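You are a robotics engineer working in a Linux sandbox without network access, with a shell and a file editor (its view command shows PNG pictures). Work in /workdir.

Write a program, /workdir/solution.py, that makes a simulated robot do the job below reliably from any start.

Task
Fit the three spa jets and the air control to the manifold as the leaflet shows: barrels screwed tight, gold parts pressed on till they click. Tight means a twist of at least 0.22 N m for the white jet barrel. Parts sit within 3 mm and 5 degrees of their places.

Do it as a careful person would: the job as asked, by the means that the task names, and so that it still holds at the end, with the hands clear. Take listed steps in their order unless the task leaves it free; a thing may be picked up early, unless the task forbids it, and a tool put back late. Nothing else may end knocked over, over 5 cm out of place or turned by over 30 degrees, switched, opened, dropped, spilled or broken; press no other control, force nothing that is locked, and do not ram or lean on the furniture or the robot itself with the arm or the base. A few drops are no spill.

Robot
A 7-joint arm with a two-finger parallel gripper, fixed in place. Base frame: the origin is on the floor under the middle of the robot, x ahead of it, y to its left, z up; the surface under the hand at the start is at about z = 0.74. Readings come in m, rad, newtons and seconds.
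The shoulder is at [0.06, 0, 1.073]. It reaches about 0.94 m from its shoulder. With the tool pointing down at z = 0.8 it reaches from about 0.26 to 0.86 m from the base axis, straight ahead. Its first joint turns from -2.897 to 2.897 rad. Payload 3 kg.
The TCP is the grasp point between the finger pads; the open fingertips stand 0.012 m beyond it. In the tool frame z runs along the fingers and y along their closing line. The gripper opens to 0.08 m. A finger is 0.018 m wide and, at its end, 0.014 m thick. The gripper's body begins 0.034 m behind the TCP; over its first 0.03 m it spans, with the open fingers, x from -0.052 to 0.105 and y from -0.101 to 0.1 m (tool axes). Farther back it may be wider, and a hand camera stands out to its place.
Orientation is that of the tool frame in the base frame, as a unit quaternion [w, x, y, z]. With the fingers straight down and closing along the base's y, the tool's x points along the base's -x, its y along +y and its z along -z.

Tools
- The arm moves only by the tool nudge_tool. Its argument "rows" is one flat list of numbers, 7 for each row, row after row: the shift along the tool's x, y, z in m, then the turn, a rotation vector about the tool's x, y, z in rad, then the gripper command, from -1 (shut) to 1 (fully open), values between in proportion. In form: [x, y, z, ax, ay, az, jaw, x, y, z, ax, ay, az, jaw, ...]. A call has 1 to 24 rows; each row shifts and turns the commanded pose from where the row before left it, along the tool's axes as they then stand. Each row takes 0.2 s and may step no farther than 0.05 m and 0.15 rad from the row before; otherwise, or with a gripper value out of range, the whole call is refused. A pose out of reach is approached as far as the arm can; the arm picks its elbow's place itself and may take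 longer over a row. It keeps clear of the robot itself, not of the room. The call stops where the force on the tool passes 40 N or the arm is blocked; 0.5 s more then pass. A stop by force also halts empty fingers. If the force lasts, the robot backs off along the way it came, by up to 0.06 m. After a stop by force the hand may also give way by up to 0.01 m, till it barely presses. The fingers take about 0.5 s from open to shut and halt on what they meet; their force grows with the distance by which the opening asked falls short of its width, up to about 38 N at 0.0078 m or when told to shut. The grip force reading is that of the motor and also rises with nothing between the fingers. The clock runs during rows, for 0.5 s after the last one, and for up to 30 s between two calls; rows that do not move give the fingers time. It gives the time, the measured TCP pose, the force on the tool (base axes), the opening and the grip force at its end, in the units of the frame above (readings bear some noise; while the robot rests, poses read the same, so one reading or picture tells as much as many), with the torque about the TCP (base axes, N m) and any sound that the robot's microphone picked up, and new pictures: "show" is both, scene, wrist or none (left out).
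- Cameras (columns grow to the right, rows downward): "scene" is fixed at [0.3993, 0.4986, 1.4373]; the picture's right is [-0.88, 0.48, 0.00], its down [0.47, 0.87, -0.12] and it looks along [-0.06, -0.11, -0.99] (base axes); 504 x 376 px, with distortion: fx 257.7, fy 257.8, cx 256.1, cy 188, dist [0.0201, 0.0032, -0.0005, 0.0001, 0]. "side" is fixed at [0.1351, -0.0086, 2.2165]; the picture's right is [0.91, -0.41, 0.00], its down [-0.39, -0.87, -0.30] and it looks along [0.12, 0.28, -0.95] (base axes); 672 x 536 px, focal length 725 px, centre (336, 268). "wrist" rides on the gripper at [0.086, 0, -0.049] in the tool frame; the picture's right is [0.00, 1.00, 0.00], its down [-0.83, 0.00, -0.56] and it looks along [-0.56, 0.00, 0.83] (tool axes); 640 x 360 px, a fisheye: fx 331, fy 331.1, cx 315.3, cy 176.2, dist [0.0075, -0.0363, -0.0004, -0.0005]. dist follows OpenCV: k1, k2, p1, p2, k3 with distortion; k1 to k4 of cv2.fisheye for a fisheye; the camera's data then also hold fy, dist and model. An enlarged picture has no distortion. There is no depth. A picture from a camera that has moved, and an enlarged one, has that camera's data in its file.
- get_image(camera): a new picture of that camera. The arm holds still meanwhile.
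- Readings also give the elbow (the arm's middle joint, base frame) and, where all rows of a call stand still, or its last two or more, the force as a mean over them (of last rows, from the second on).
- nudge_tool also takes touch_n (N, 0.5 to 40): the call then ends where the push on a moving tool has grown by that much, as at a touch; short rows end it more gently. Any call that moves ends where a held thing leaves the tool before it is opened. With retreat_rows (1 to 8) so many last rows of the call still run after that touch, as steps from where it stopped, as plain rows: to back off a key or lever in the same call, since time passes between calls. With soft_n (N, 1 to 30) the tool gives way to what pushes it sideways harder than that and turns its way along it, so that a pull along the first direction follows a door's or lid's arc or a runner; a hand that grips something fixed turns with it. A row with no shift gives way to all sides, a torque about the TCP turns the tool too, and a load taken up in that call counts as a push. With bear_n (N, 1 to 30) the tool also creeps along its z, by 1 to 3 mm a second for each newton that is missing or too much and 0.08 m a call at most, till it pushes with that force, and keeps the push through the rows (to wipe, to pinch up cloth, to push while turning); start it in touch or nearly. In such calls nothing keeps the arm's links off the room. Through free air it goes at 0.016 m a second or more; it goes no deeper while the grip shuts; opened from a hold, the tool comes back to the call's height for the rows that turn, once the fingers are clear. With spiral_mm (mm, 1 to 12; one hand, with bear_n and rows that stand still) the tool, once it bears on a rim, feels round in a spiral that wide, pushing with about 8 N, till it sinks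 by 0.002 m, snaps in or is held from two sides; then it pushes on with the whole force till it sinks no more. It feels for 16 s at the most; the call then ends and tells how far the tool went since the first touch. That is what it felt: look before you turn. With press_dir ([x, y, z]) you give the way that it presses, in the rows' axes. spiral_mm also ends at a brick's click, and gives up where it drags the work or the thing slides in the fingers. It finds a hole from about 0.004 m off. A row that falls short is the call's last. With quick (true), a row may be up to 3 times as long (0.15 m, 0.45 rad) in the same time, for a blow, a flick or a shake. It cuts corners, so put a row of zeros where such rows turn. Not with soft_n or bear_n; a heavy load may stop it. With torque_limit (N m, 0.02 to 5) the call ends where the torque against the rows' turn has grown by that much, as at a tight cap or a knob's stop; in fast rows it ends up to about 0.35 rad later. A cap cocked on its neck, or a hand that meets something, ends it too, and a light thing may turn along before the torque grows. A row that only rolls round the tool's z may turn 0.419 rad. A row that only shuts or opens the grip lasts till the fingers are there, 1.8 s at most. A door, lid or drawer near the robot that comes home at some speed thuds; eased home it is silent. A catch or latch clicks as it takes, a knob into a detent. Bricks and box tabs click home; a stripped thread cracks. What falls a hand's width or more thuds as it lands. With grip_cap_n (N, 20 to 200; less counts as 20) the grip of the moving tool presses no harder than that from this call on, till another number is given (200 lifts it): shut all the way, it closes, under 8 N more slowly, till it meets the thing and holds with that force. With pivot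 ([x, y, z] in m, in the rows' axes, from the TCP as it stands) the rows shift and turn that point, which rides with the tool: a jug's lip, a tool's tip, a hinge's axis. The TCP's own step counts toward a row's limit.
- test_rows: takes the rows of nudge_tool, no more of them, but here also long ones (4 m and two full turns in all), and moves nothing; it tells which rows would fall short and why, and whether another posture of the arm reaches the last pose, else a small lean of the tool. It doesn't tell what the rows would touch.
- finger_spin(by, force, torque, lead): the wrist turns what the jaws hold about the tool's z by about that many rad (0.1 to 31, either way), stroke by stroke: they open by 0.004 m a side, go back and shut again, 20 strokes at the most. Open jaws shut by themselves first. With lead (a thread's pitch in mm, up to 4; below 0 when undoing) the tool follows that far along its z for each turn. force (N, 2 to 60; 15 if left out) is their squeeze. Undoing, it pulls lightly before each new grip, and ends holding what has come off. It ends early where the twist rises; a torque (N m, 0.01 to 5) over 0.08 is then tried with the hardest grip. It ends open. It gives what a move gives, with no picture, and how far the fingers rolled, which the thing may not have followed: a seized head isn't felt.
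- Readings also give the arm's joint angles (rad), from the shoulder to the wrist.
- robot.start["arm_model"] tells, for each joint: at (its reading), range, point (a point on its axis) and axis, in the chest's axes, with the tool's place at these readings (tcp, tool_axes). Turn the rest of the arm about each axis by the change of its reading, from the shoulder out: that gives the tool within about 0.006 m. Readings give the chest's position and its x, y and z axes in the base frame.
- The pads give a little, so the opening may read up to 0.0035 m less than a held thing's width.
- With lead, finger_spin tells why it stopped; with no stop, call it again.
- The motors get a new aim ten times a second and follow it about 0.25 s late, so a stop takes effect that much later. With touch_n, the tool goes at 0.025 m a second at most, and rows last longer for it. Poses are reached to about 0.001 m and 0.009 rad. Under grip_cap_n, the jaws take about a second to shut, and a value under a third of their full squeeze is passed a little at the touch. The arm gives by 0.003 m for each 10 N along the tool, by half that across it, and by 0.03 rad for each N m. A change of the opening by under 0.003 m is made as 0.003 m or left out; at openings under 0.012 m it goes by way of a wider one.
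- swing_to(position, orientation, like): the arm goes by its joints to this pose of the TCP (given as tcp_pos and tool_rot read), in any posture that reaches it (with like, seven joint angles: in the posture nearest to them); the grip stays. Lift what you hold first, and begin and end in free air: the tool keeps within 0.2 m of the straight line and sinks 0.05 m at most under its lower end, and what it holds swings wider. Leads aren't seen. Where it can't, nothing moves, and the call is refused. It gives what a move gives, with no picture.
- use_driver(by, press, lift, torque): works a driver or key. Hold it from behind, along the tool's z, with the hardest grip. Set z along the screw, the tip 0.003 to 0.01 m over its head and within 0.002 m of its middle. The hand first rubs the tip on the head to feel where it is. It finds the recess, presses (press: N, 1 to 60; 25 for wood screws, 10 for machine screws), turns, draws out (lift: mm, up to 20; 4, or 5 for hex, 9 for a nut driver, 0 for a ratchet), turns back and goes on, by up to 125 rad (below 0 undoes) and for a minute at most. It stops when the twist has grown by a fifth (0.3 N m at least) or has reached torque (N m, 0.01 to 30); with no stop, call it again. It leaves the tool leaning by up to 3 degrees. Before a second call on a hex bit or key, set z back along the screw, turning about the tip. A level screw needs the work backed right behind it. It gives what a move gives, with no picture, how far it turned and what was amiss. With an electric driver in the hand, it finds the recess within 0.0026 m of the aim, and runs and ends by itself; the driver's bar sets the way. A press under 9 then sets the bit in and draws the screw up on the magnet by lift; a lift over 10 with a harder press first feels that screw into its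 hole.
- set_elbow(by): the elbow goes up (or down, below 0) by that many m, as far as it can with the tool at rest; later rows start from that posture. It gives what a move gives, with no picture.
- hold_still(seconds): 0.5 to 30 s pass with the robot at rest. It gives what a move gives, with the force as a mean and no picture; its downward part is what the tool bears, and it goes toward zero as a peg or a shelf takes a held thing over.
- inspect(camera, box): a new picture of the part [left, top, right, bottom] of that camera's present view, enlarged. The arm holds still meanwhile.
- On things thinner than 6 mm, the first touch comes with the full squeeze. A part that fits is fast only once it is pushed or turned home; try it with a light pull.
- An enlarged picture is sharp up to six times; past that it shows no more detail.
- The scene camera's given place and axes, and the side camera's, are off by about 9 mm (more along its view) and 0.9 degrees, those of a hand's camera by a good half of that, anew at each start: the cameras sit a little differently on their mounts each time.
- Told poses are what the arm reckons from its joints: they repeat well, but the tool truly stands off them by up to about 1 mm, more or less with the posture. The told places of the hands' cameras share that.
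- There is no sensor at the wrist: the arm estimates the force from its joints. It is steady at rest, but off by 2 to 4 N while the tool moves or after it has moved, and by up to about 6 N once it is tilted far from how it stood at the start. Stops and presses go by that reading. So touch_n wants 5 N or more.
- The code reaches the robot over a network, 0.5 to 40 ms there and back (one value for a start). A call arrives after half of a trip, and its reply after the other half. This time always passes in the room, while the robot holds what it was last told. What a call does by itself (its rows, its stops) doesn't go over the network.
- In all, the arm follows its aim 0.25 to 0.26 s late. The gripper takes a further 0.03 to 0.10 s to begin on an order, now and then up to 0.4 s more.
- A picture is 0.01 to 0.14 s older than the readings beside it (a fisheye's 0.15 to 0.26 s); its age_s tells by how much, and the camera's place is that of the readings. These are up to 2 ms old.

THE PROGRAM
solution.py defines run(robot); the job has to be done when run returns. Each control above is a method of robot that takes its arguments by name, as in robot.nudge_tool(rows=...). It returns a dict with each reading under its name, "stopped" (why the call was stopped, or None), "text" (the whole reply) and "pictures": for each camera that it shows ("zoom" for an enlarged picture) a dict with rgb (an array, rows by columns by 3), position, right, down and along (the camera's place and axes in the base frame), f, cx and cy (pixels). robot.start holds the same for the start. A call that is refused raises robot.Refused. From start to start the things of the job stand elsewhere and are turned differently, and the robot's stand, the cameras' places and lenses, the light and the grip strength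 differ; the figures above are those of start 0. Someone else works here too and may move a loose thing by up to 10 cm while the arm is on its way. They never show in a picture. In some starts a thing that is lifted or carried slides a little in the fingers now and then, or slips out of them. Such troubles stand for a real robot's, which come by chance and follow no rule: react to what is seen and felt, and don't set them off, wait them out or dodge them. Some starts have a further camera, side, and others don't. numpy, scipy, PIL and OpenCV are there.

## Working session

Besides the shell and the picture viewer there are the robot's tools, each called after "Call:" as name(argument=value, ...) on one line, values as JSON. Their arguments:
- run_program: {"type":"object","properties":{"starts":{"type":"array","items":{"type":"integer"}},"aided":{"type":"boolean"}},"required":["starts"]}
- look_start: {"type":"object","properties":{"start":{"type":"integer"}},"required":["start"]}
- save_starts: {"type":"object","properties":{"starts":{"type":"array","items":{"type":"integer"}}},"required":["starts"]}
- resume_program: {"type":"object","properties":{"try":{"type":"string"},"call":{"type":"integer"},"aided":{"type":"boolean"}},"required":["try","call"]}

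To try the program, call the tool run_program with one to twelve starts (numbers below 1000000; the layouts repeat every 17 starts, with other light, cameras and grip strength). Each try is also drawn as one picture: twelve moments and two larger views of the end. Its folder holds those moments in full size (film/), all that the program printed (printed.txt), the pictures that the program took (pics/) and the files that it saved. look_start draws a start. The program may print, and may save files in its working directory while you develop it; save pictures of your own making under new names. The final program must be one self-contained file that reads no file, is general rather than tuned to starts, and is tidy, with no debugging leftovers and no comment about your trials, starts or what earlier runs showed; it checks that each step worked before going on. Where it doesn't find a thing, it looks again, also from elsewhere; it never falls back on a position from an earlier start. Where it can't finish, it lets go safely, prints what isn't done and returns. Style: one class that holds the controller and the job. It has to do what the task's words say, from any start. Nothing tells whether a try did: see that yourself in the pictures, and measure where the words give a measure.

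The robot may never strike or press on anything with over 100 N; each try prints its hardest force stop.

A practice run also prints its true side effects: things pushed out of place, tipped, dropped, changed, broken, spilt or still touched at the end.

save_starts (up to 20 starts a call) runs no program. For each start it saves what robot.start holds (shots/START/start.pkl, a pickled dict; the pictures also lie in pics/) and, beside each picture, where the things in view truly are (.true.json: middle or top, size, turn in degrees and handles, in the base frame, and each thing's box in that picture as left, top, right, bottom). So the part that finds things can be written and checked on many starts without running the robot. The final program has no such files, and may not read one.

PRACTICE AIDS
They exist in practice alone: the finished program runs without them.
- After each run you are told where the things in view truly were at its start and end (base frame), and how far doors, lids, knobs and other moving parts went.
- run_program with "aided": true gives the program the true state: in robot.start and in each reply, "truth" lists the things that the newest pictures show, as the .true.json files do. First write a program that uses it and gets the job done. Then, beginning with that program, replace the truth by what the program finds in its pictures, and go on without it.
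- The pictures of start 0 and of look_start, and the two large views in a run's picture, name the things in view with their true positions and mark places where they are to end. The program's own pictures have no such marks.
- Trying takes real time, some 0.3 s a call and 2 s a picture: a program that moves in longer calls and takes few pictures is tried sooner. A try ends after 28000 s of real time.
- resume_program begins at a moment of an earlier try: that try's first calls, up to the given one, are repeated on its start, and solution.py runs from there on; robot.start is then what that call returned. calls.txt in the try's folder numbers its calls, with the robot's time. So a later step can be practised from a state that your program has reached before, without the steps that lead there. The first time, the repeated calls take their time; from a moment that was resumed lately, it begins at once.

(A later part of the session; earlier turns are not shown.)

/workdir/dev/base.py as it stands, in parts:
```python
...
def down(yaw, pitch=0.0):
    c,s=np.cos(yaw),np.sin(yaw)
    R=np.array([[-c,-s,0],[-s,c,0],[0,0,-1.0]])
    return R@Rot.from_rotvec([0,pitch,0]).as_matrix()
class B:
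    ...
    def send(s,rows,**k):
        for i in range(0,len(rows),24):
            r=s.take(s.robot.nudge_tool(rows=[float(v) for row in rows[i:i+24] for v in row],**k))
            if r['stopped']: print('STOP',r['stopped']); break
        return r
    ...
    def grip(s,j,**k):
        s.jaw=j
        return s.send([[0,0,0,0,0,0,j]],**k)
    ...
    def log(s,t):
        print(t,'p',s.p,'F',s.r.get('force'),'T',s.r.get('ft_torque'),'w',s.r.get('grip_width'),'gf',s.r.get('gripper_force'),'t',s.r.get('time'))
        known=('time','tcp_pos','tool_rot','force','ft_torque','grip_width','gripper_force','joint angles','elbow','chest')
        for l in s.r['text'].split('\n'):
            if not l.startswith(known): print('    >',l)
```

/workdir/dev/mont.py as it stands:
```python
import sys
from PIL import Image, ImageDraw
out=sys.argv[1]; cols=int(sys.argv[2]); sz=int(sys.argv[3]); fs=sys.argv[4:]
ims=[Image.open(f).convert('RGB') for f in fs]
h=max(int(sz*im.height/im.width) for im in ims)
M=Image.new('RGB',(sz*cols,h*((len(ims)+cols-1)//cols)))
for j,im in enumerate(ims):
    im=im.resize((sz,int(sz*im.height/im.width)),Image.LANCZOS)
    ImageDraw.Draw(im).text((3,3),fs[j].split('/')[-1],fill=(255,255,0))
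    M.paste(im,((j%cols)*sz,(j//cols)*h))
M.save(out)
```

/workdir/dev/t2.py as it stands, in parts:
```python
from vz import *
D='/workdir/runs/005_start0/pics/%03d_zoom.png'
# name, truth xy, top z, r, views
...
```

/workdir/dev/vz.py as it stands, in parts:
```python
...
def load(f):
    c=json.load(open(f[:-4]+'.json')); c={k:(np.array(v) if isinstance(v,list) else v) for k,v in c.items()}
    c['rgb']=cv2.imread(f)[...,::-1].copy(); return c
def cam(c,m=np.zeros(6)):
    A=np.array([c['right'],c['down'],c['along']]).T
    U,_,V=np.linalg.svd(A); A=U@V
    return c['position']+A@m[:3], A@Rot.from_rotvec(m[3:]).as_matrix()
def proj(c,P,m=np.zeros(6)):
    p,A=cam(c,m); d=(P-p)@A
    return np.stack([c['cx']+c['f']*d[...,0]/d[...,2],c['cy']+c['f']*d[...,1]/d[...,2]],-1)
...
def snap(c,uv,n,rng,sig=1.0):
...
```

```bash
cd /workdir/dev; cat > t3.py <<'E'
from vz import *
import pickle,sys
from scipy.sparse import lil_matrix
# r,z,crease
PR={
'barrel':[(15.5,0,0),(22,0,0),(22,35.5,0),(21.5,36.7,1),(18.6,36.7,1),(18.6,45.1,1),(17.7,46,1),(11.1,46,1),(10.2,45.1,1),(10.2,34,1),(15.5,34,0)],
'gasket':[(15.7,0,1),(23,0,1),(23,4,1),(15.7,4,1)],
'nozzle':[(4,0,0),(9.3,0,1),(10,0.8,0),(10,11,0),(13.5,11,1),(13.5,14,1),(7.4,14.5,1),(7,29,1),(4,29,1)],
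'port':[(10.3,0,0),(15,0,1),(15,18.5,1),(13.7,20,1),(11.3,20,1),(10.3,19,1)],
'air':[(10.3,0,0),(15,0,1),(15,19,1),(14,20,1),(11.3,20,1),(10.3,19,1)],
'ring':[(19,0,0),(28,0,1),(28.3,15,0),(25.7,21,1),(13,25,1),(13,21,1),(19,15,0)],
'cap':[(4,0,0),(19.3,0,1),(19.5,14,0),(16.7,20.5,1),(0,21,0),(0,12,0),(4,12,0)],
'spout':[(5.4,0,0),(9,0,1),(9.8,0.8,0),(9.8,7,0),(12.7,9.5,0),(14,15,0),(12.5,20,0),(7.5,25.5,1),(7.5,33,1),(5.4,33,1)],
'spool':[(0,0,0),(9.3,0,1),(9.9,0.8,0),(9.9,14,0),(14,14,1),(14,26,1),(4,27,1),(4,39,1),(3,40,1),(0,40,0)],
}
POS={'barrel':[0.0966,0.6755,0.74],'gasket':[0.228,0.425,0.758],'gasket2':[0.2475,0.503,0.758],'nozzle':[0.3045,0.6116,0.74],'port':[0.3333,0.4367,0.801],'air':[0.5069,0.2626,0.801],'ring':[0.4665,0.1656,0.74],'cap':[0.5525,0.0921,0.74],'spout':[0.6648,0.0447,0.74],'spool':[0.773,0.301,0.74]}
TR={'barrel':[0.097,0.676],'gasket':[0.228,0.425],'gasket2':[0.248,0.503],'nozzle':[0.305,0.612],'ring':[0.467,0.166],'spout':[0.665,0.045],'spool':[0.773,0.301]}
views=[]
seen=[]
for n,P,p,R,q,c in pickle.load(open('/workdir/runs/007_start0/views.pkl','rb')):
    if seen and np.linalg.norm(seen[-1]-p)<0.005: continue
    seen.append(p); c['tcp']=p; views.append((n,c))
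import re
tc=[np.array(l.split('[')[1].split(']')[0].split(),float) for l in open('/workdir/runs/005_start0/printed.txt') if ' p [' in l]
for k,(n,i) in enumerate(zip(np.repeat(['barrel','gasket2','nozzle','port','air','ring','cap','spout','spool'],2),(3,7,12,15,20,23,28,31,36,40,44,48,52,56,61,64,69,73))):
    if i in (15,36): continue
    c=load('/workdir/runs/005_start0/pics/%03d_zoom.png'%i); c['tcp']=tc[k]; views.append((str(n),c))
def samples(V,cr,C):
    V=np.array(V); n=len(V); E=np.roll(V,-1,0)-V; N=np.stack([E[:,1],-E[:,0]],1); N/=np.linalg.norm(N,axis=1)[:,None]
    rho=np.hypot(*C[:2]); tc=np.arctan2(C[1],C[0]); S=[]
    for i in range(n):
        r,z=V[i]
        if r>0.5:
            th=np.linspace(0,2*np.pi,int(2*np.pi*r/1.0),endpoint=False)
            fa=lambda k:N[k,0]*(rho*np.cos(th-tc)-r)+N[k,1]*(C[2]-z)>0
            ok=(fa(i)|fa(i-1)) if cr[i] else (fa(i)!=fa(i-1))
            S+=[(i,i,0,t) for t in th[ok]]
        if abs(N[i,0])>0.05 and r>0:
            c=(N[i,0]*r+N[i,1]*(z-C[2]))/(N[i,0]*rho)
            L=np.linalg.norm(E[i])
            if abs(c)<1 and N[i,0]>0:
                for s in (-1,1): S+=[(i,(i+1)%n,t,tc+s*np.arccos(c)) for t in (np.arange(int(L/0.7))+0.5)/max(1,int(L/0.7))]
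    S=np.array(S); P,T=pts(V,S)
    mask=np.zeros((600,400),'u1'); cv2.fillPoly(mask,[np.round((V+[0,5])*10).astype('i')],1); mask=cv2.erode(mask,np.ones((5,5),'u1'))
    d=C-P; d/=np.linalg.norm(d,axis=1)[:,None]; Q=P[:,None]+d[:,None]*np.arange(0.3,60,0.3)[None,:,None]
    hit=mask[np.clip(((Q[...,2]+5)*10).round().astype(int),0,599),np.clip((np.hypot(Q[...,0],Q[...,1])*10).round().astype(int),0,399)].any(1)
    return S[~hit]
def pts(V,S):
    i,j,t,th=S[:,0].astype(int),S[:,1].astype(int),S[:,2:3],S[:,3]
    a=V[i]*(1-t)+V[j]*t; c,s=np.cos(th),np.sin(th); e=V[j]-V[i]
    T=np.where((i==j)[:,None],np.stack([-s,c,0*c],1),np.stack([e[:,0]*c,e[:,0]*s,e[:,1]],1))
    return np.stack([a[:,0]*c,a[:,0]*s,a[:,1]],1),T/np.linalg.norm(T,axis=1)[:,None]
V={k:np.array(v,float)[:,:2] for k,v in PR.items()}; CR={k:[a[2] for a in v] for k,v in PR.items()}
POS={k:np.array(v) for k,v in POS.items()}
m=np.array([-0.0021,-0.0019,0.0108,-0.0132,-0.0003,-0.013]); off=np.zeros((len(views),2))
try: V,POS,m,off=pickle.load(open('st.pkl','rb'))
except Exception: pass
def gs(c,uv,n,R=24):
    im=cv2.GaussianBlur(c['rgb'].astype('f'),(0,0),1.5); gx=cv2.Sobel(im,-1,1,0)/8; gy=cv2.Sobel(im,-1,0,1)/8
    gx=np.pad(gx,((200,200),(200,200),(0,0))); gy=np.pad(gy,((200,200),(200,200),(0,0))); acc=0
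    for (u,v),(a,b) in zip(np.round(uv).astype(int)+200,n):
        if 100<u<940 and 100<v<940:
            sl=np.s_[v-R:v+R+1,u-R:u+R+1]; acc=acc+np.minimum(np.linalg.norm(gx[sl]*a+gy[sl]*b,axis=-1),5)
    i,j=np.unravel_index(acc.argmax(),acc.shape); return np.array([j-R,i-R],float)
names=list(POS); kinds=list(V)
first=not off.any()
for it,rng in enumerate((7,6,4,3,2.5,2) if first else (3,2.5,2)):
    obs=[]
    for k,(n,c) in enumerate(views):
        kd=n.strip('2'); C=(cam(c,m)[0]-POS[n])*1e3; S=samples(V[kd],CR[kd],C); P,T=pts(V[kd],S)
        uv=proj(c,POS[n]+P/1e3,m); tg=proj(c,POS[n]+(P+0.1*T)/1e3,m)-uv; nn=np.stack([tg[:,1],-tg[:,0]],1); nn/=np.linalg.norm(nn,axis=1)[:,None]
        if it==0 and first: off[k]=gs(c,uv,nn)
        q,g=snap(c,uv+off[k],nn,rng); ok=(g>2.5)&(q.min(1)>3)&(q.max(1)<636)&(abs(((q-uv-off[k])*nn).sum(1))<rng-0.3)
        obs.append((n,kd,c,S[ok],q[ok],nn[ok],np.minimum(g[ok]/10,1)**0.5))
    x0=np.concatenate([m*1e3]+[POS[n]*1e3 for n in names]+[V[k].ravel() for k in kinds]+[off.ravel()])
    def unpack(x):
        i=6; ps={}; vs={}
        for n in names: ps[n]=x[i:i+3]/1e3; i+=3
        for k in kinds: vs[k]=x[i:i+V[k].size].reshape(-1,2); i+=V[k].size
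        return x[:6]/1e3,ps,vs,x[i:].reshape(-1,2)
    def f(x):
        m,ps,vs,of=unpack(x); o=[]
        for k,(n,kd,c,S,q,nn,w) in enumerate(obs):
            e=((proj(c,ps[n]+pts(vs[kd],S)[0]/1e3,m)+of[k]-q)*nn).sum(1); o.append(w*np.sign(e)*np.sqrt(np.log1p((e/0.8)**2))*0.5)
        for n in TR: o.append((ps[n][:2]-TR[n])/0.0006)
        for n in names:
            if n not in('port','air'): o.append([(ps[n][2]-(0.758 if 'gask' in n else 0.74))/0.0001])
        o.append([(ps['port'][2]-ps['air'][2])/0.0001])
        for k in kinds:
            V0=np.array(PR[k],float)[:,:2]; o.append(((vs[k]-V0)/1.0).ravel()); o.append(vs[k][V0==0]/0.02)
        o.append([(vs['gasket'][1,0]-23)/0.03,(vs['gasket'][2,0]-23)/0.03])
        o.append(of.ravel()/3)
        return np.concatenate(o)
    r=least_squares(f,x0,max_nfev=8); m,POS,V,off=unpack(r.x); off=off.copy()
    print(it,m,r.cost,len(r.fun),flush=True)
pickle.dump((V,POS,m,off),open('st.pkl','wb'))
for k in kinds: print(k,' '.join('(%.2f,%.2f)'%tuple(v) for v in V[k]))
for n in names: print(n,POS[n])
ims=[]
for k,(n,c) in enumerate(views):
    kd=n.strip('2'); p,A=cam(c); al=np.array([-0.5623,0,0.827]); M=np.array([[0,1,0],np.cross(al,[0,1,0]),al]).T; R=A@M.T
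    d=c['position']-c['tcp']-R@[0.086,0,-0.0479]
    print(n,'off mm',off[k]*np.linalg.norm(p-POS[n])/c['f']*1e3,'told d',(d@A)[:2]*1e3, d*1e3)
    C=(cam(c,m)[0]-POS[n])*1e3; S=samples(V[kd],CR[kd],C); uv=proj(c,POS[n]+pts(V[kd],S)[0]/1e3,m)+off[k]
    im=np.ascontiguousarray(c['rgb'][...,::-1])
    for u in uv: cv2.circle(im,tuple(np.round(u).astype(int)),1,(255,0,255),-1)
    cv2.imwrite(f'/workdir/pics/fit_{n}_{k:02d}.png',im)
E
rm -f st.pkl; time python3 t3.py
```

```text
0 [-0.0019 -0.001   0.0082 -0.0048 -0.0011 -0.0139] 887.1072482664417 12372
1 [-0.002  -0.0012  0.0082 -0.0051 -0.0011 -0.0137] 762.1319936221458 12580
2 [-0.002  -0.0013  0.0082 -0.0051 -0.0009 -0.0139] 552.5801491786531 12342
3 [-0.002  -0.0013  0.0082 -0.0051 -0.0009 -0.0139] 420.2929428450029 12071
4 [-0.002  -0.0013  0.0082 -0.005  -0.0008 -0.0139] 352.8407621709785 11896
5 [-0.002  -0.0012  0.0082 -0.0049 -0.0008 -0.0139] 286.70475432452736 11667
barrel (15.47,-0.00) (22.65,0.01) (22.69,33.16) (22.21,34.93) (19.16,34.90) (19.15,43.93) (18.14,44.98) (11.55,44.96) (10.52,43.92) (10.55,33.28) (15.50,34.00)
gasket (16.49,0.00) (23.00,-0.00) (23.02,4.07) (15.58,3.65)
nozzle (4.88,0.00) (9.43,-0.00) (9.98,0.61) (9.97,11.00) (13.52,11.52) (13.56,14.63) (7.52,16.11) (7.25,28.71) (3.99,27.43)
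port (10.49,0.00) (15.09,0.00) (15.09,18.08) (14.08,20.14) (11.52,20.15) (10.50,19.12)
air (10.49,0.00) (15.10,-0.00) (15.10,19.16) (14.11,20.24) (11.55,20.21) (10.51,19.19)
ring (20.48,0.00) (28.64,-0.01) (28.65,14.03) (26.13,21.56) (13.21,25.61) (13.24,22.26) (19.00,15.00)
cap (4.00,-0.00) (20.16,0.01) (20.24,10.55) (17.16,19.54) (0.00,21.00) (0.00,12.00) (4.00,12.00)
spout (5.40,0.00) (8.71,0.00) (10.06,1.23) (9.94,7.00) (13.15,8.19) (14.03,14.69) (12.57,19.13) (7.53,25.14) (7.55,33.19) (5.46,33.19)
spool (-0.00,0.00) (9.20,0.00) (10.03,0.45) (9.85,14.00) (14.06,15.39) (14.00,26.86) (4.02,27.50) (4.01,38.58) (3.27,40.12) (-0.00,40.00)
barrel [0.097  0.6757 0.74  ]
gasket [0.227  0.4247 0.758 ]
gasket2 [0.2477 0.5017 0.758 ]
nozzle [0.304  0.6117 0.74  ]
port [0.3331 0.4364 0.8011]
air [0.5072 0.2626 0.8011]
ring [0.4663 0.1657 0.7399]
cap [0.5531 0.0922 0.7401]
spout [0.6646 0.0445 0.74  ]
spool [0.7728 0.3005 0.74  ]
barrel off mm [-0.1677  0.2145] told d [-0.0588 -0.7457] [-0.7056 -0.4657 -0.0868]
barrel off mm [-0.0701  0.5493] told d [-1.0371 -0.0608] [-0.8333 -0.6176 -0.1043]
gasket off mm [ 0.0314 -0.5104] told d [-0.2901 -0.6607] [-0.7165 -0.4339 -0.0241]
gasket off mm [ 0.3721 -0.0919] told d [-0.8371  0.169 ] [-0.7416 -0.496  -0.1503]
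nozzle off mm [0.0558 0.4278] told d [-0.5346 -0.437 ] [-0.4778 -0.6365  0.0926]
nozzle off mm [ 0.4094 -0.002 ] told d [0.4927 0.3402] [-0.6067 -0.4035 -0.1882]
nozzle off mm [0.1909 0.4829] told d [0.7592 0.3049] [-0.8257 -0.0121 -0.1864]
nozzle off mm [ 0.2942 -0.2294] told d [ 0.9124 -0.4618] [-0.3953 -1.1442 -0.177 ]
port off mm [0.0724 0.1356] told d [-0.4481 -0.5321] [-0.584  -0.458  -0.0726]
port off mm [0.069  0.5278] told d [-0.8098  0.6661] [-0.8502 -0.6824  0.1096]
air off mm [-0.2168  0.2765] told d [-0.6768 -0.4814] [-0.733  -0.3866 -0.1522]
air off mm [-0.6046  0.5094] told d [-0.4656  0.7733] [-0.9836 -0.2976  0.0316]
ring off mm [0.2883 0.2552] told d [-1.0456 -0.2266] [-0.7831 -0.7268 -0.079 ]
ring off mm [-0.1256 -0.2094] told d [0.2069 0.6147] [-0.6583 -0.6571 -0.2381]
cap off mm [0.2286 0.6985] told d [-0.7563  0.    ] [-0.5221 -0.5491 -0.0635]
cap off mm [-0.6691  0.6675] told d [0.1832 0.5272] [-0.5241 -0.4234 -0.0124]
spout off mm [0.2771 0.2991] told d [-1.1273 -0.1807] [-1.024  -0.5125 -0.0264]
spout off mm [-0.2711  0.0533] told d [-0.1472  0.8268] [-0.9011 -0.2368  0.1206]
spool off mm [0.1637 0.2386] told d [-0.8992 -0.3016] [-0.7441 -0.5781 -0.1244]
spool off mm [-0.2064  0.3314] told d [-0.4383  0.7898] [-0.8806 -0.69   -0.1111]
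barrel off mm [ 0.1381 -0.0807] told d [ 0.249  -0.6748] [-0.582  -0.8088  0.2197]
barrel off mm [-0.3384  0.591 ] told d [ 0.4669 -0.9759] [-0.897  -1.0191 -0.4975]
gasket2 off mm [ 0.1806 -0.2987] told d [1.0091 0.0843] [-0.9414 -0.3656  0.2132]
nozzle off mm [ 0.1148 -0.1679] told d [ 0.2972 -1.3587] [-1.0865 -0.8955 -0.3947]
nozzle off mm [ 0.1481 -0.1051] told d [ 0.6081 -1.0754] [-1.133  -0.4422 -0.7051]
port off mm [ 0.1656 -0.0066] told d [ 0.582  -0.5726] [-0.7342 -0.0493 -0.3558]
port off mm [ 0.1982 -0.3459] told d [ 0.3575 -0.5861] [-1.018  -0.8649 -0.0584]
air off mm [ 0.0592 -0.4906] told d [-0.996  -0.5141] [-0.2142 -1.3536 -0.1356]
ring off mm [-0.4755 -0.8078] told d [-0.5937 -0.9453] [-1.4468 -0.5956  0.4289]
ring off mm [-0.1706 -0.658 ] told d [-0.6657 -0.5608] [-0.8955 -0.6704 -0.0956]
cap off mm [-0.158  -0.3042] told d [ 0.2912 -0.9565] [-0.9456  0.287  -0.3133]
cap off mm [-0.0988  0.3988] told d [-0.7855 -0.6932] [-1.0507 -0.7787 -0.2923]
spout off mm [-0.1863 -0.1721] told d [-0.82   -0.7187] [-1.0339 -0.4514 -0.1376]
spout off mm [-0.333  -0.3576] told d [-0.9997 -0.5482] [-1.2028 -0.5774 -0.2028]
spool off mm [0.0267 0.1622] told d [-1.4323 -1.4095] [-0.3488 -1.607  -1.3224]
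spool off mm [-0.0935 -0.1275] told d [-0.419  -1.3434] [-1.3911 -0.8657 -0.7637]
real	2m50.991s
user	3m7.969s
sys	0m1.492s
```

```bash
cd /workdir; python3 dev/mont.py pics/a.png 4 480 pics/fit_{barrel_00,barrel_21,gasket_02,nozzle_07,nozzle_04,port_26,ring_28,ring_29,cap_31,spout_33,spout_32,spool_35}.png
```

```text
(no output)
```

View /workdir/pics/a.png

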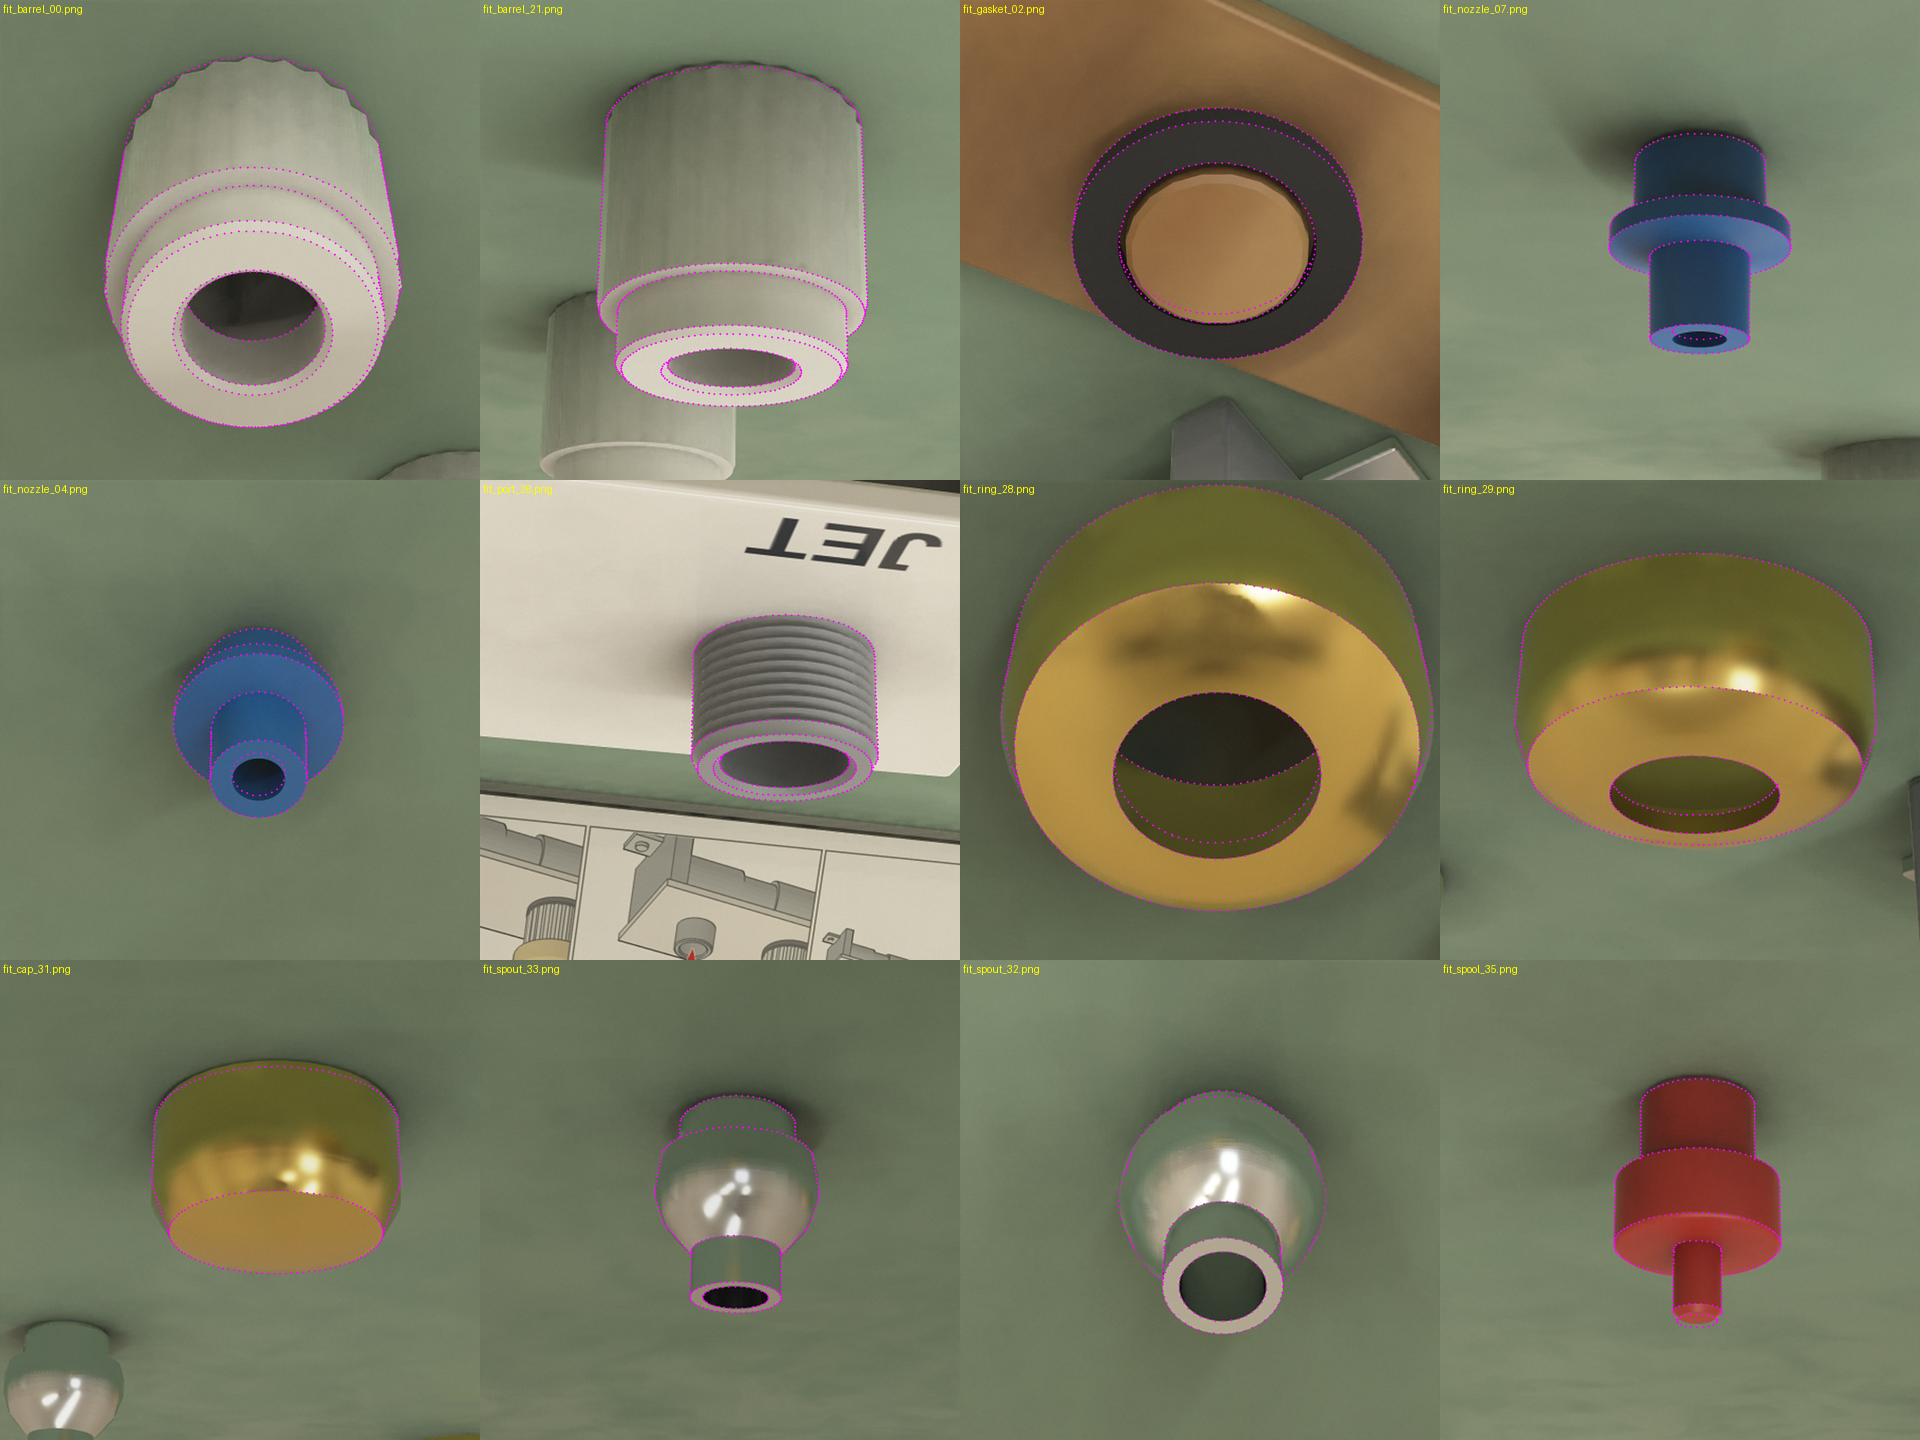

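```bash
cd /workdir/dev; python3 - <<'E'
import pickle,numpy as np,re
V,POS,m,off=pickle.load(open('st.pkl','rb'))
new={'nozzle':[(4,0),(9.3,0),(10,0.8),(10,12),(13.5,12),(13.5,15),(7.5,16.3),(7.2,29),(4,29)],
'cap':[(4,0),(20,0),(20,14),(17,20.6),(0,21.5),(0,12),(4,12)],
'spool':[(0,0),(9.3,0),(10,0.8),(10,15),(14,15),(14,27),(4,27.5),(4,38.7),(3,39.7),(0,39.7)]}
for k in new: V[k]=np.array(new[k],float)
POS['cap'][:2]=[0.5527,0.0921]
off[[k for k in (14,15,30,31)]]=1e-3
pickle.dump((V,POS,m,off),open('st.pkl','wb'))
s=open('t3.py').read()
s=s.replace("V0=np.array(PR[k],float)[:,:2]","V0=VV[k]").replace("names=list(POS)","VV={k:v.copy() for k,v in V.items()}\nfor v in VV.values(): v[abs(v)<0.05]=0\nnames=list(POS)").replace("else (3,2.5,2)","else (8,5,3,2)")
open('t3.py','w').write(s)
E
(python3 t3.py > t3.log 2>&1 &)
cd ..; cat > dev/e5.py <<'E'
D=np.array([0.00075,0.0005,0])
J0=np.array([0.3331,0.4364,0.801]); J3=np.array([0.5072,0.2626,0.801])
PORT=[J0+(J3-J0)*k/3-D for k in range(4)]
YP=np.arctan2(*(J0-J3)[1::-1])
class E(B):
    def yaw(s):
        az=np.arctan2(s.p[1],s.p[0]-0.06); y=np.arctan2(-s.R[0,1],s.R[1,1])
        return az+(y-az+2.356)%(2*np.pi)-2.356
    def to(s,p,yaw=None,step=0.045,**k):
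        y0=s.yaw(); yaw=y0 if yaw is None else yaw; n=int(abs(yaw-y0)/1.0)+1; p=np.array(p,float)
        rows=s.rows([(s.p+(p-s.p)*i/n,down(y0+(yaw-y0)*i/n)) for i in range(1,n+1)],step)
        if not k: rows+=[[0]*6+[s.jaw]]*2
        return s.send(rows,**k)
    def fine(s,p,yaw=None):
        for i in range(4):
            s.to(p,yaw); e=(s.p-p)*1e3; print('   fine',e, s.R[:,2])
            if np.linalg.norm(e[:2])<0.25: break
    def hz(s): return s.robot.inspect(camera='wrist',box=[195,120,435,360])
    def pick(s,P,h,w,yaw):
        s.jaw=min(1,(w+0.016)/0.04-1); P=np.array(P)-D
        s.to([*s.p[:2],0.93]); s.to([*P[:2],0.93],yaw); s.fine(P+[0,0,h+0.05],yaw); s.hz()
        s.to(P+[0,0,h],yaw,step=0.02); s.log('down')
        s.grip(-1); s.log('grip')
        s.to([*s.p[:2],0.93],yaw); s.log('up')
    def hover(s,k,z):
        s.to([*PORT[k][:2],0.93],YP); s.fine(PORT[k]+[0,0,z],YP); s.log('hover'); s.hz()
    def drop(s,k,z,touch=6,**kw):
        s.to([*s.p[:2],0.801+z],YP,step=0.003,touch_n=touch,**kw); s.log('touch z=%.1f'%((s.p[2]-0.801)*1e3))
    def free(s,w):
        s.grip((w+0.008)/0.04-1); s.log('open'); s.to(s.p+[0,0,0.04],step=0.02); s.hz()
def run(robot):
    b=E(robot)
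    b.pick([0.227,0.4247,0.758],0.011,0.046,1.2)
    b.hover(0,0.011+0.028); b.drop(0,0.008); b.hz(); b.free(0.046)
    b.pick([0.304,0.6117,0.74],0.029,0.015,1.9)
    b.hover(0,0.029+0.028); b.drop(0,0.029+0.004); b.hz(); b.free(0.015)
    b.pick([0.097,0.6757,0.74],0.028,0.045,1.9)
    b.hover(0,0.028+0.043); b.drop(0,0.028+0.002); b.hz()
E
cat dev/base.py dev/e5.py > solution.py
```

```text
(no output)
```

Call:
run_program(starts=[0], aided=true)

```text
start 0: the program ran to its end; ended at 70 s after 59 calls; force stops 0; side effects: jet barrel0 is still touched; picture: runs/008_start0/film.png
truly, at the start (base frame, m): black gasket middle [0.207, 0.348, 0.76], turned -15.0 degrees; blue nozzle middle [0.062, 0.459, 0.754], turned -35.0 degrees; silver ball spout middle [0.665, 0.045, 0.756], turned -129.0 degrees; black gasket middle [0.228, 0.425, 0.76], turned -15.0 degrees; blue nozzle middle [0.431, 0.459, 0.754], turned -23.0 degrees; silver ball spout middle [0.631, -0.072, 0.756], turned -118.0 degrees; black gasket middle [0.248, 0.503, 0.76], turned -15.0 degrees; blue nozzle middle [0.305, 0.612, 0.754], turned 34.0 degrees; silver ball spout middle [0.547, 0.434, 0.756], turned -144.0 degrees; red air spool middle [0.773, 0.301, 0.76], turned 47.0 degrees; white jet barrel middle [0.097, 0.676, 0.763], turned -88.0 degrees; gold face ring middle [0.354, 0.234, 0.752], turned 128.0 degrees; white jet barrel middle [0.003, 0.575, 0.763], turned -66.0 degrees; gold face ring middle [0.467, 0.166, 0.752], turned -51.0 degrees; white jet barrel middle [0.152, 0.759, 0.763], turned -80.0 degrees; gold face ring middle [0.783, 0.158, 0.752], turned 145.0 degrees
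truly, at the end (base frame, m): black gasket middle [0.207, 0.348, 0.76], turned -15.0 degrees; blue nozzle middle [0.062, 0.459, 0.754], turned -35.0 degrees; silver ball spout middle [0.665, 0.045, 0.756], turned -129.0 degrees; black gasket middle [0.227, 0.427, 0.762], turned -7.0 degrees; blue nozzle middle [0.431, 0.459, 0.754], turned -23.0 degrees; silver ball spout middle [0.631, -0.072, 0.756], turned -118.0 degrees; black gasket middle [0.248, 0.503, 0.76], turned -15.0 degrees; blue nozzle middle [0.321, 0.664, 0.754], turned 34.0 degrees; silver ball spout middle [0.547, 0.434, 0.756], turned -144.0 degrees; red air spool middle [0.773, 0.301, 0.76], turned 47.0 degrees; white jet barrel middle [0.334, 0.437, 0.835], turned -61.0 degrees; gold face ring middle [0.354, 0.234, 0.752], turned 128.0 degrees; white jet barrel middle [0.003, 0.575, 0.763], turned -66.0 degrees; gold face ring middle [0.467, 0.166, 0.752], turned -51.0 degrees; white jet barrel middle [0.152, 0.759, 0.763], turned -80.0 degrees; gold face ring middle [0.783, 0.158, 0.752], turned 145.0 degrees
[-1.29, -0.03, 0.46]
    > joints allow a turn about the tool's z of: [3.316, -3.491]
   fine [ 0.55 -0.1   0.8 ] [ 0.0037 -0.0015 -1.    ]
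   fine [-0.25  0.3  -0.4 ] [ 0.0037 -0.0015 -1.    ]
   fine [ 0.25  0.   -0.3 ] [-0.0055  0.0023 -1.    ]
hover p [0.3326 0.4359 0.8577] F [0.2, -1.1, 1.7] T [0.17, 0.04, -0.05] w 0.0 gf 29.6 t 42.3
    > mean force: [0.34, -1.09, 1.83]
    > joints allow a turn about the tool's z of: [4.189, -2.967]
touch z=33.1 p [0.3324 0.4359 0.8341] F [2.1, -0.3, -0.1] T [0.08, 0.09, -0.17] w 0.0 gf 29.6 t 44.5
    > joints allow a turn about the tool's z of: [4.189, -2.967]
open p [0.3324 0.4359 0.8341] F [2.0, -0.2, -0.1] T [0.08, 0.09, -0.17] w 0.023 gf 0.0 t 45.4
    > mean force: [1.94, -0.2, -0.08]
    > joints allow a turn about the tool's z of: [4.189, -2.967]
   fine [0.65 0.1  0.4 ] [ 0.0012  0.0016 -1.    ]
   fine [-0.65 -0.6  -0.4 ] [ 0.0012  0.0016 -1.    ]
   fine [0.25 0.4  0.4 ] [-0.0023 -0.0033 -1.    ]
   fine [0.15 0.3  0.5 ] [ 0.0023  0.0032 -1.    ]
down p [0.0965 0.6746 0.7675] F [0.6, 0.1, -0.8] T [-0.19, -0.07, -0.1] w 0.061 gf 0.0 t 57.1
    > mean force: [0.69, 0.03, -0.46]
    > joints allow a turn about the tool's z of: [2.967, -3.84]
grip p [0.0965 0.6746 0.7676] F [0.7, 0.2, -0.5] T [-0.19, -0.1, -0.05] w 0.0432 gf 38.0 t 58.5
    > mean force: [0.63, -0.02, -0.39]
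    > joints allow a turn about the tool's z of: [2.967, -3.84]
up p [0.0957 0.6743 0.93  ] F [0.8, -0.2, 0.1] T [-0.01, 0.07, 0.16] w 0.0432 gf 37.7 t 60.2
    > mean force: [0.29, -0.3, 0.97]
    > joints allow a turn about the tool's z of: [2.793, -3.665]
   fine [-0.05  0.6   0.2 ] [-0.0015 -0.0037 -1.    ]
   fine [-0.05  0.6   0.2 ] [-0.0015 -0.0037 -1.    ]
   fine [ 0.25 -0.7  -0.2 ] [ 0.0034  0.0029 -1.    ]
   fine [-0.55 -0.4   0.1 ] [ 0.0034  0.0029 -1.    ]
hover p [0.3318 0.4355 0.8721] F [0.2, -1.9, 0.2] T [-0.01, 0.15, -0.1] w 0.0432 gf 38.2 t 67.3
    > mean force: [0.32, -1.94, -0.09]
    > joints allow a turn about the tool's z of: [4.014, -2.443]
STOP stopped in row 13: the force on the tool changed by as much as was asked; the commanded pose now lies on the row's line, as far along as the tool got
touch z=38.8 p [0.334  0.4366 0.8398] F [5.6, -0.3, -1.8] T [0.18, 0.14, -0.09] w 0.0432 gf 36.9 t 70.4
    > joints allow a turn about the tool's z of: [4.189, -2.967]
    > stopped in row 13: the force on the tool changed by as much as was asked; the commanded pose now lies on the row's line, as far along as the tool got
```

```bash
cd /workdir; grep -v "joints allow\|mean force" runs/008*/printed.txt; tail -3 runs/008*/calls.txt; python3 dev/mont.py pics/a.png 4 480 runs/008*/pics/*zoom.png; head -24 dev/t3.log
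```

```text
   fine [-0.05  0.3  -0.2 ] [-0.0016 -0.0011 -1.    ]
   fine [-0.05  0.3  -0.2 ] [-0.0005 -0.0028 -1.    ]
   fine [-0.05  0.3  -0.2 ] [ 0.0038  0.005  -1.    ]
   fine [ 0.35 -0.5   0.2 ] [-0.0005 -0.0028 -1.    ]
down p [0.2267 0.4241 0.7693] F [-0.6, -1.7, 0.3] T [-0.09, -0.16, -0.23] w 0.0621 gf 0.1 t 11.1
grip p [0.2262 0.4242 0.7693] F [0.1, -0.9, 1.2] T [-0.13, -0.17, -0.09] w 0.0442 gf 37.9 t 12.5
STOP stopped in row 2: the held thing left the tool; the commanded pose is now the measured one
up p [0.2267 0.4239 0.8393] F [0.5, 0.0, 1.3] T [-0.25, 0.12, -0.02] w 0.0 gf 27.2 t 13.4
    > stopped in row 2: the held thing left the tool; the commanded pose is now the measured one
   fine [-0.95 -0.2  -0.3 ] [-0.0008 -0.0018 -1.    ]
   fine [ 0.35  0.1  -0.6 ] [-0.0008 -0.0018 -1.    ]
   fine [0.65 0.1  0.4 ] [-0.0008 -0.0018 -1.    ]
   fine [-0.75 -0.4   0.7 ] [ 0.0031  0.0074 -1.    ]
hover p [0.3316 0.4355 0.8407] F [-0.2, -0.9, 1.1] T [0.01, 0.06, -0.1] w 0.0 gf 27.5 t 21.2
STOP stopped in row 4: the force on the tool changed by as much as was asked; the commanded pose now lies on the row's line, as far along as the tool got
touch z=33.1 p [0.3317 0.436  0.8341] F [1.7, -0.5, 1.9] T [0.05, 0.29, -0.06] w 0.0 gf 27.3 t 22.5
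    > stopped in row 4: the force on the tool changed by as much as was asked; the commanded pose now lies on the row's line, as far along as the tool got
open p [0.3316 0.436  0.8341] F [1.2, -1.0, -0.1] T [0.06, 0.18, -0.2] w 0.0541 gf 0.1 t 23.6
   fine [ 0.55  0.2  -0.4 ] [ 0.0028  0.0005 -1.    ]
   fine [-0.45  0.8  -0.1 ] [ 0.0028  0.0005 -1.    ]
   fine [-0.05 -0.5  -0.2 ] [-0.0065  0.0047 -1.    ]
   fine [ 0.05 -0.5   0.7 ] [ 0.0028  0.0005 -1.    ]
down p [0.3031 0.6116 0.7685] F [0.8, 0.4, 0.7] T [-0.2, -0.03, 0.06] w 0.0311 gf 0.1 t 34.5
grip p [0.3032 0.6116 0.7685] F [0.6, 0.3, 0.8] T [-0.17, -0.01, 0.02] w 0.0 gf 29.1 t 35.4
up p [0.3038 0.6118 0.9305] F [-1.1, 0.7, -0.1] T [-0.08, -0.04, -0.14] w 0.0 gf 29.2 t 37.1
   fine [ 0.55 -0.1   0.8 ] [ 0.0037 -0.0015 -1.    ]
   fine [-0.25  0.3  -0.4 ] [ 0.0037 -0.0015 -1.    ]
   fine [ 0.25  0.   -0.3 ] [-0.0055  0.0023 -1.    ]
hover p [0.3326 0.4359 0.8577] F [0.2, -1.1, 1.7] T [0.17, 0.04, -0.05] w 0.0 gf 29.6 t 42.3
touch z=33.1 p [0.3324 0.4359 0.8341] F [2.1, -0.3, -0.1] T [0.08, 0.09, -0.17] w 0.0 gf 29.6 t 44.5
open p [0.3324 0.4359 0.8341] F [2.0, -0.2, -0.1] T [0.08, 0.09, -0.17] w 0.023 gf 0.0 t 45.4
   fine [0.65 0.1  0.4 ] [ 0.0012  0.0016 -1.    ]
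   fine [-0.65 -0.6  -0.4 ] [ 0.0012  0.0016 -1.    ]
   fine [0.25 0.4  0.4 ] [-0.0023 -0.0033 -1.    ]
   fine [0.15 0.3  0.5 ] [ 0.0023  0.0032 -1.    ]
down p [0.0965 0.6746 0.7675] F [0.6, 0.1, -0.8] T [-0.19, -0.07, -0.1] w 0.061 gf 0.0 t 57.1
grip p [0.0965 0.6746 0.7676] F [0.7, 0.2, -0.5] T [-0.19, -0.1, -0.05] w 0.0432 gf 38.0 t 58.5
up p [0.0957 0.6743 0.93  ] F [0.8, -0.2, 0.1] T [-0.01, 0.07, 0.16] w 0.0432 gf 37.7 t 60.2
   fine [-0.05  0.6   0.2 ] [-0.0015 -0.0037 -1.    ]
   fine [-0.05  0.6   0.2 ] [-0.0015 -0.0037 -1.    ]
   fine [ 0.25 -0.7  -0.2 ] [ 0.0034  0.0029 -1.    ]
   fine [-0.55 -0.4   0.1 ] [ 0.0034  0.0029 -1.    ]
hover p [0.3318 0.4355 0.8721] F [0.2, -1.9, 0.2] T [-0.01, 0.15, -0.1] w 0.0432 gf 38.2 t 67.3
STOP stopped in row 13: the force on the tool changed by as much as was asked; the commanded pose now lies on the row's line, as far along as the tool got
touch z=38.8 p [0.334  0.4366 0.8398] F [5.6, -0.3, -1.8] T [0.18, 0.14, -0.09] w 0.0432 gf 36.9 t 70.4
    > stopped in row 13: the force on the tool changed by as much as was asked; the commanded pose now lies on the row's line, as far along as the tool got
57 67.3 s inspect
58 70.4 s nudge_tool
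59 70.4 s inspect
0 [-0.002  -0.0012  0.0082 -0.0052 -0.001  -0.0137] 926.0663855796575 12787
1 [-0.002  -0.0013  0.0082 -0.0052 -0.001  -0.0137] 623.8851788103464 12541
2 [-0.002  -0.0012  0.0082 -0.0051 -0.001  -0.0137] 401.7611603333857 12146
```

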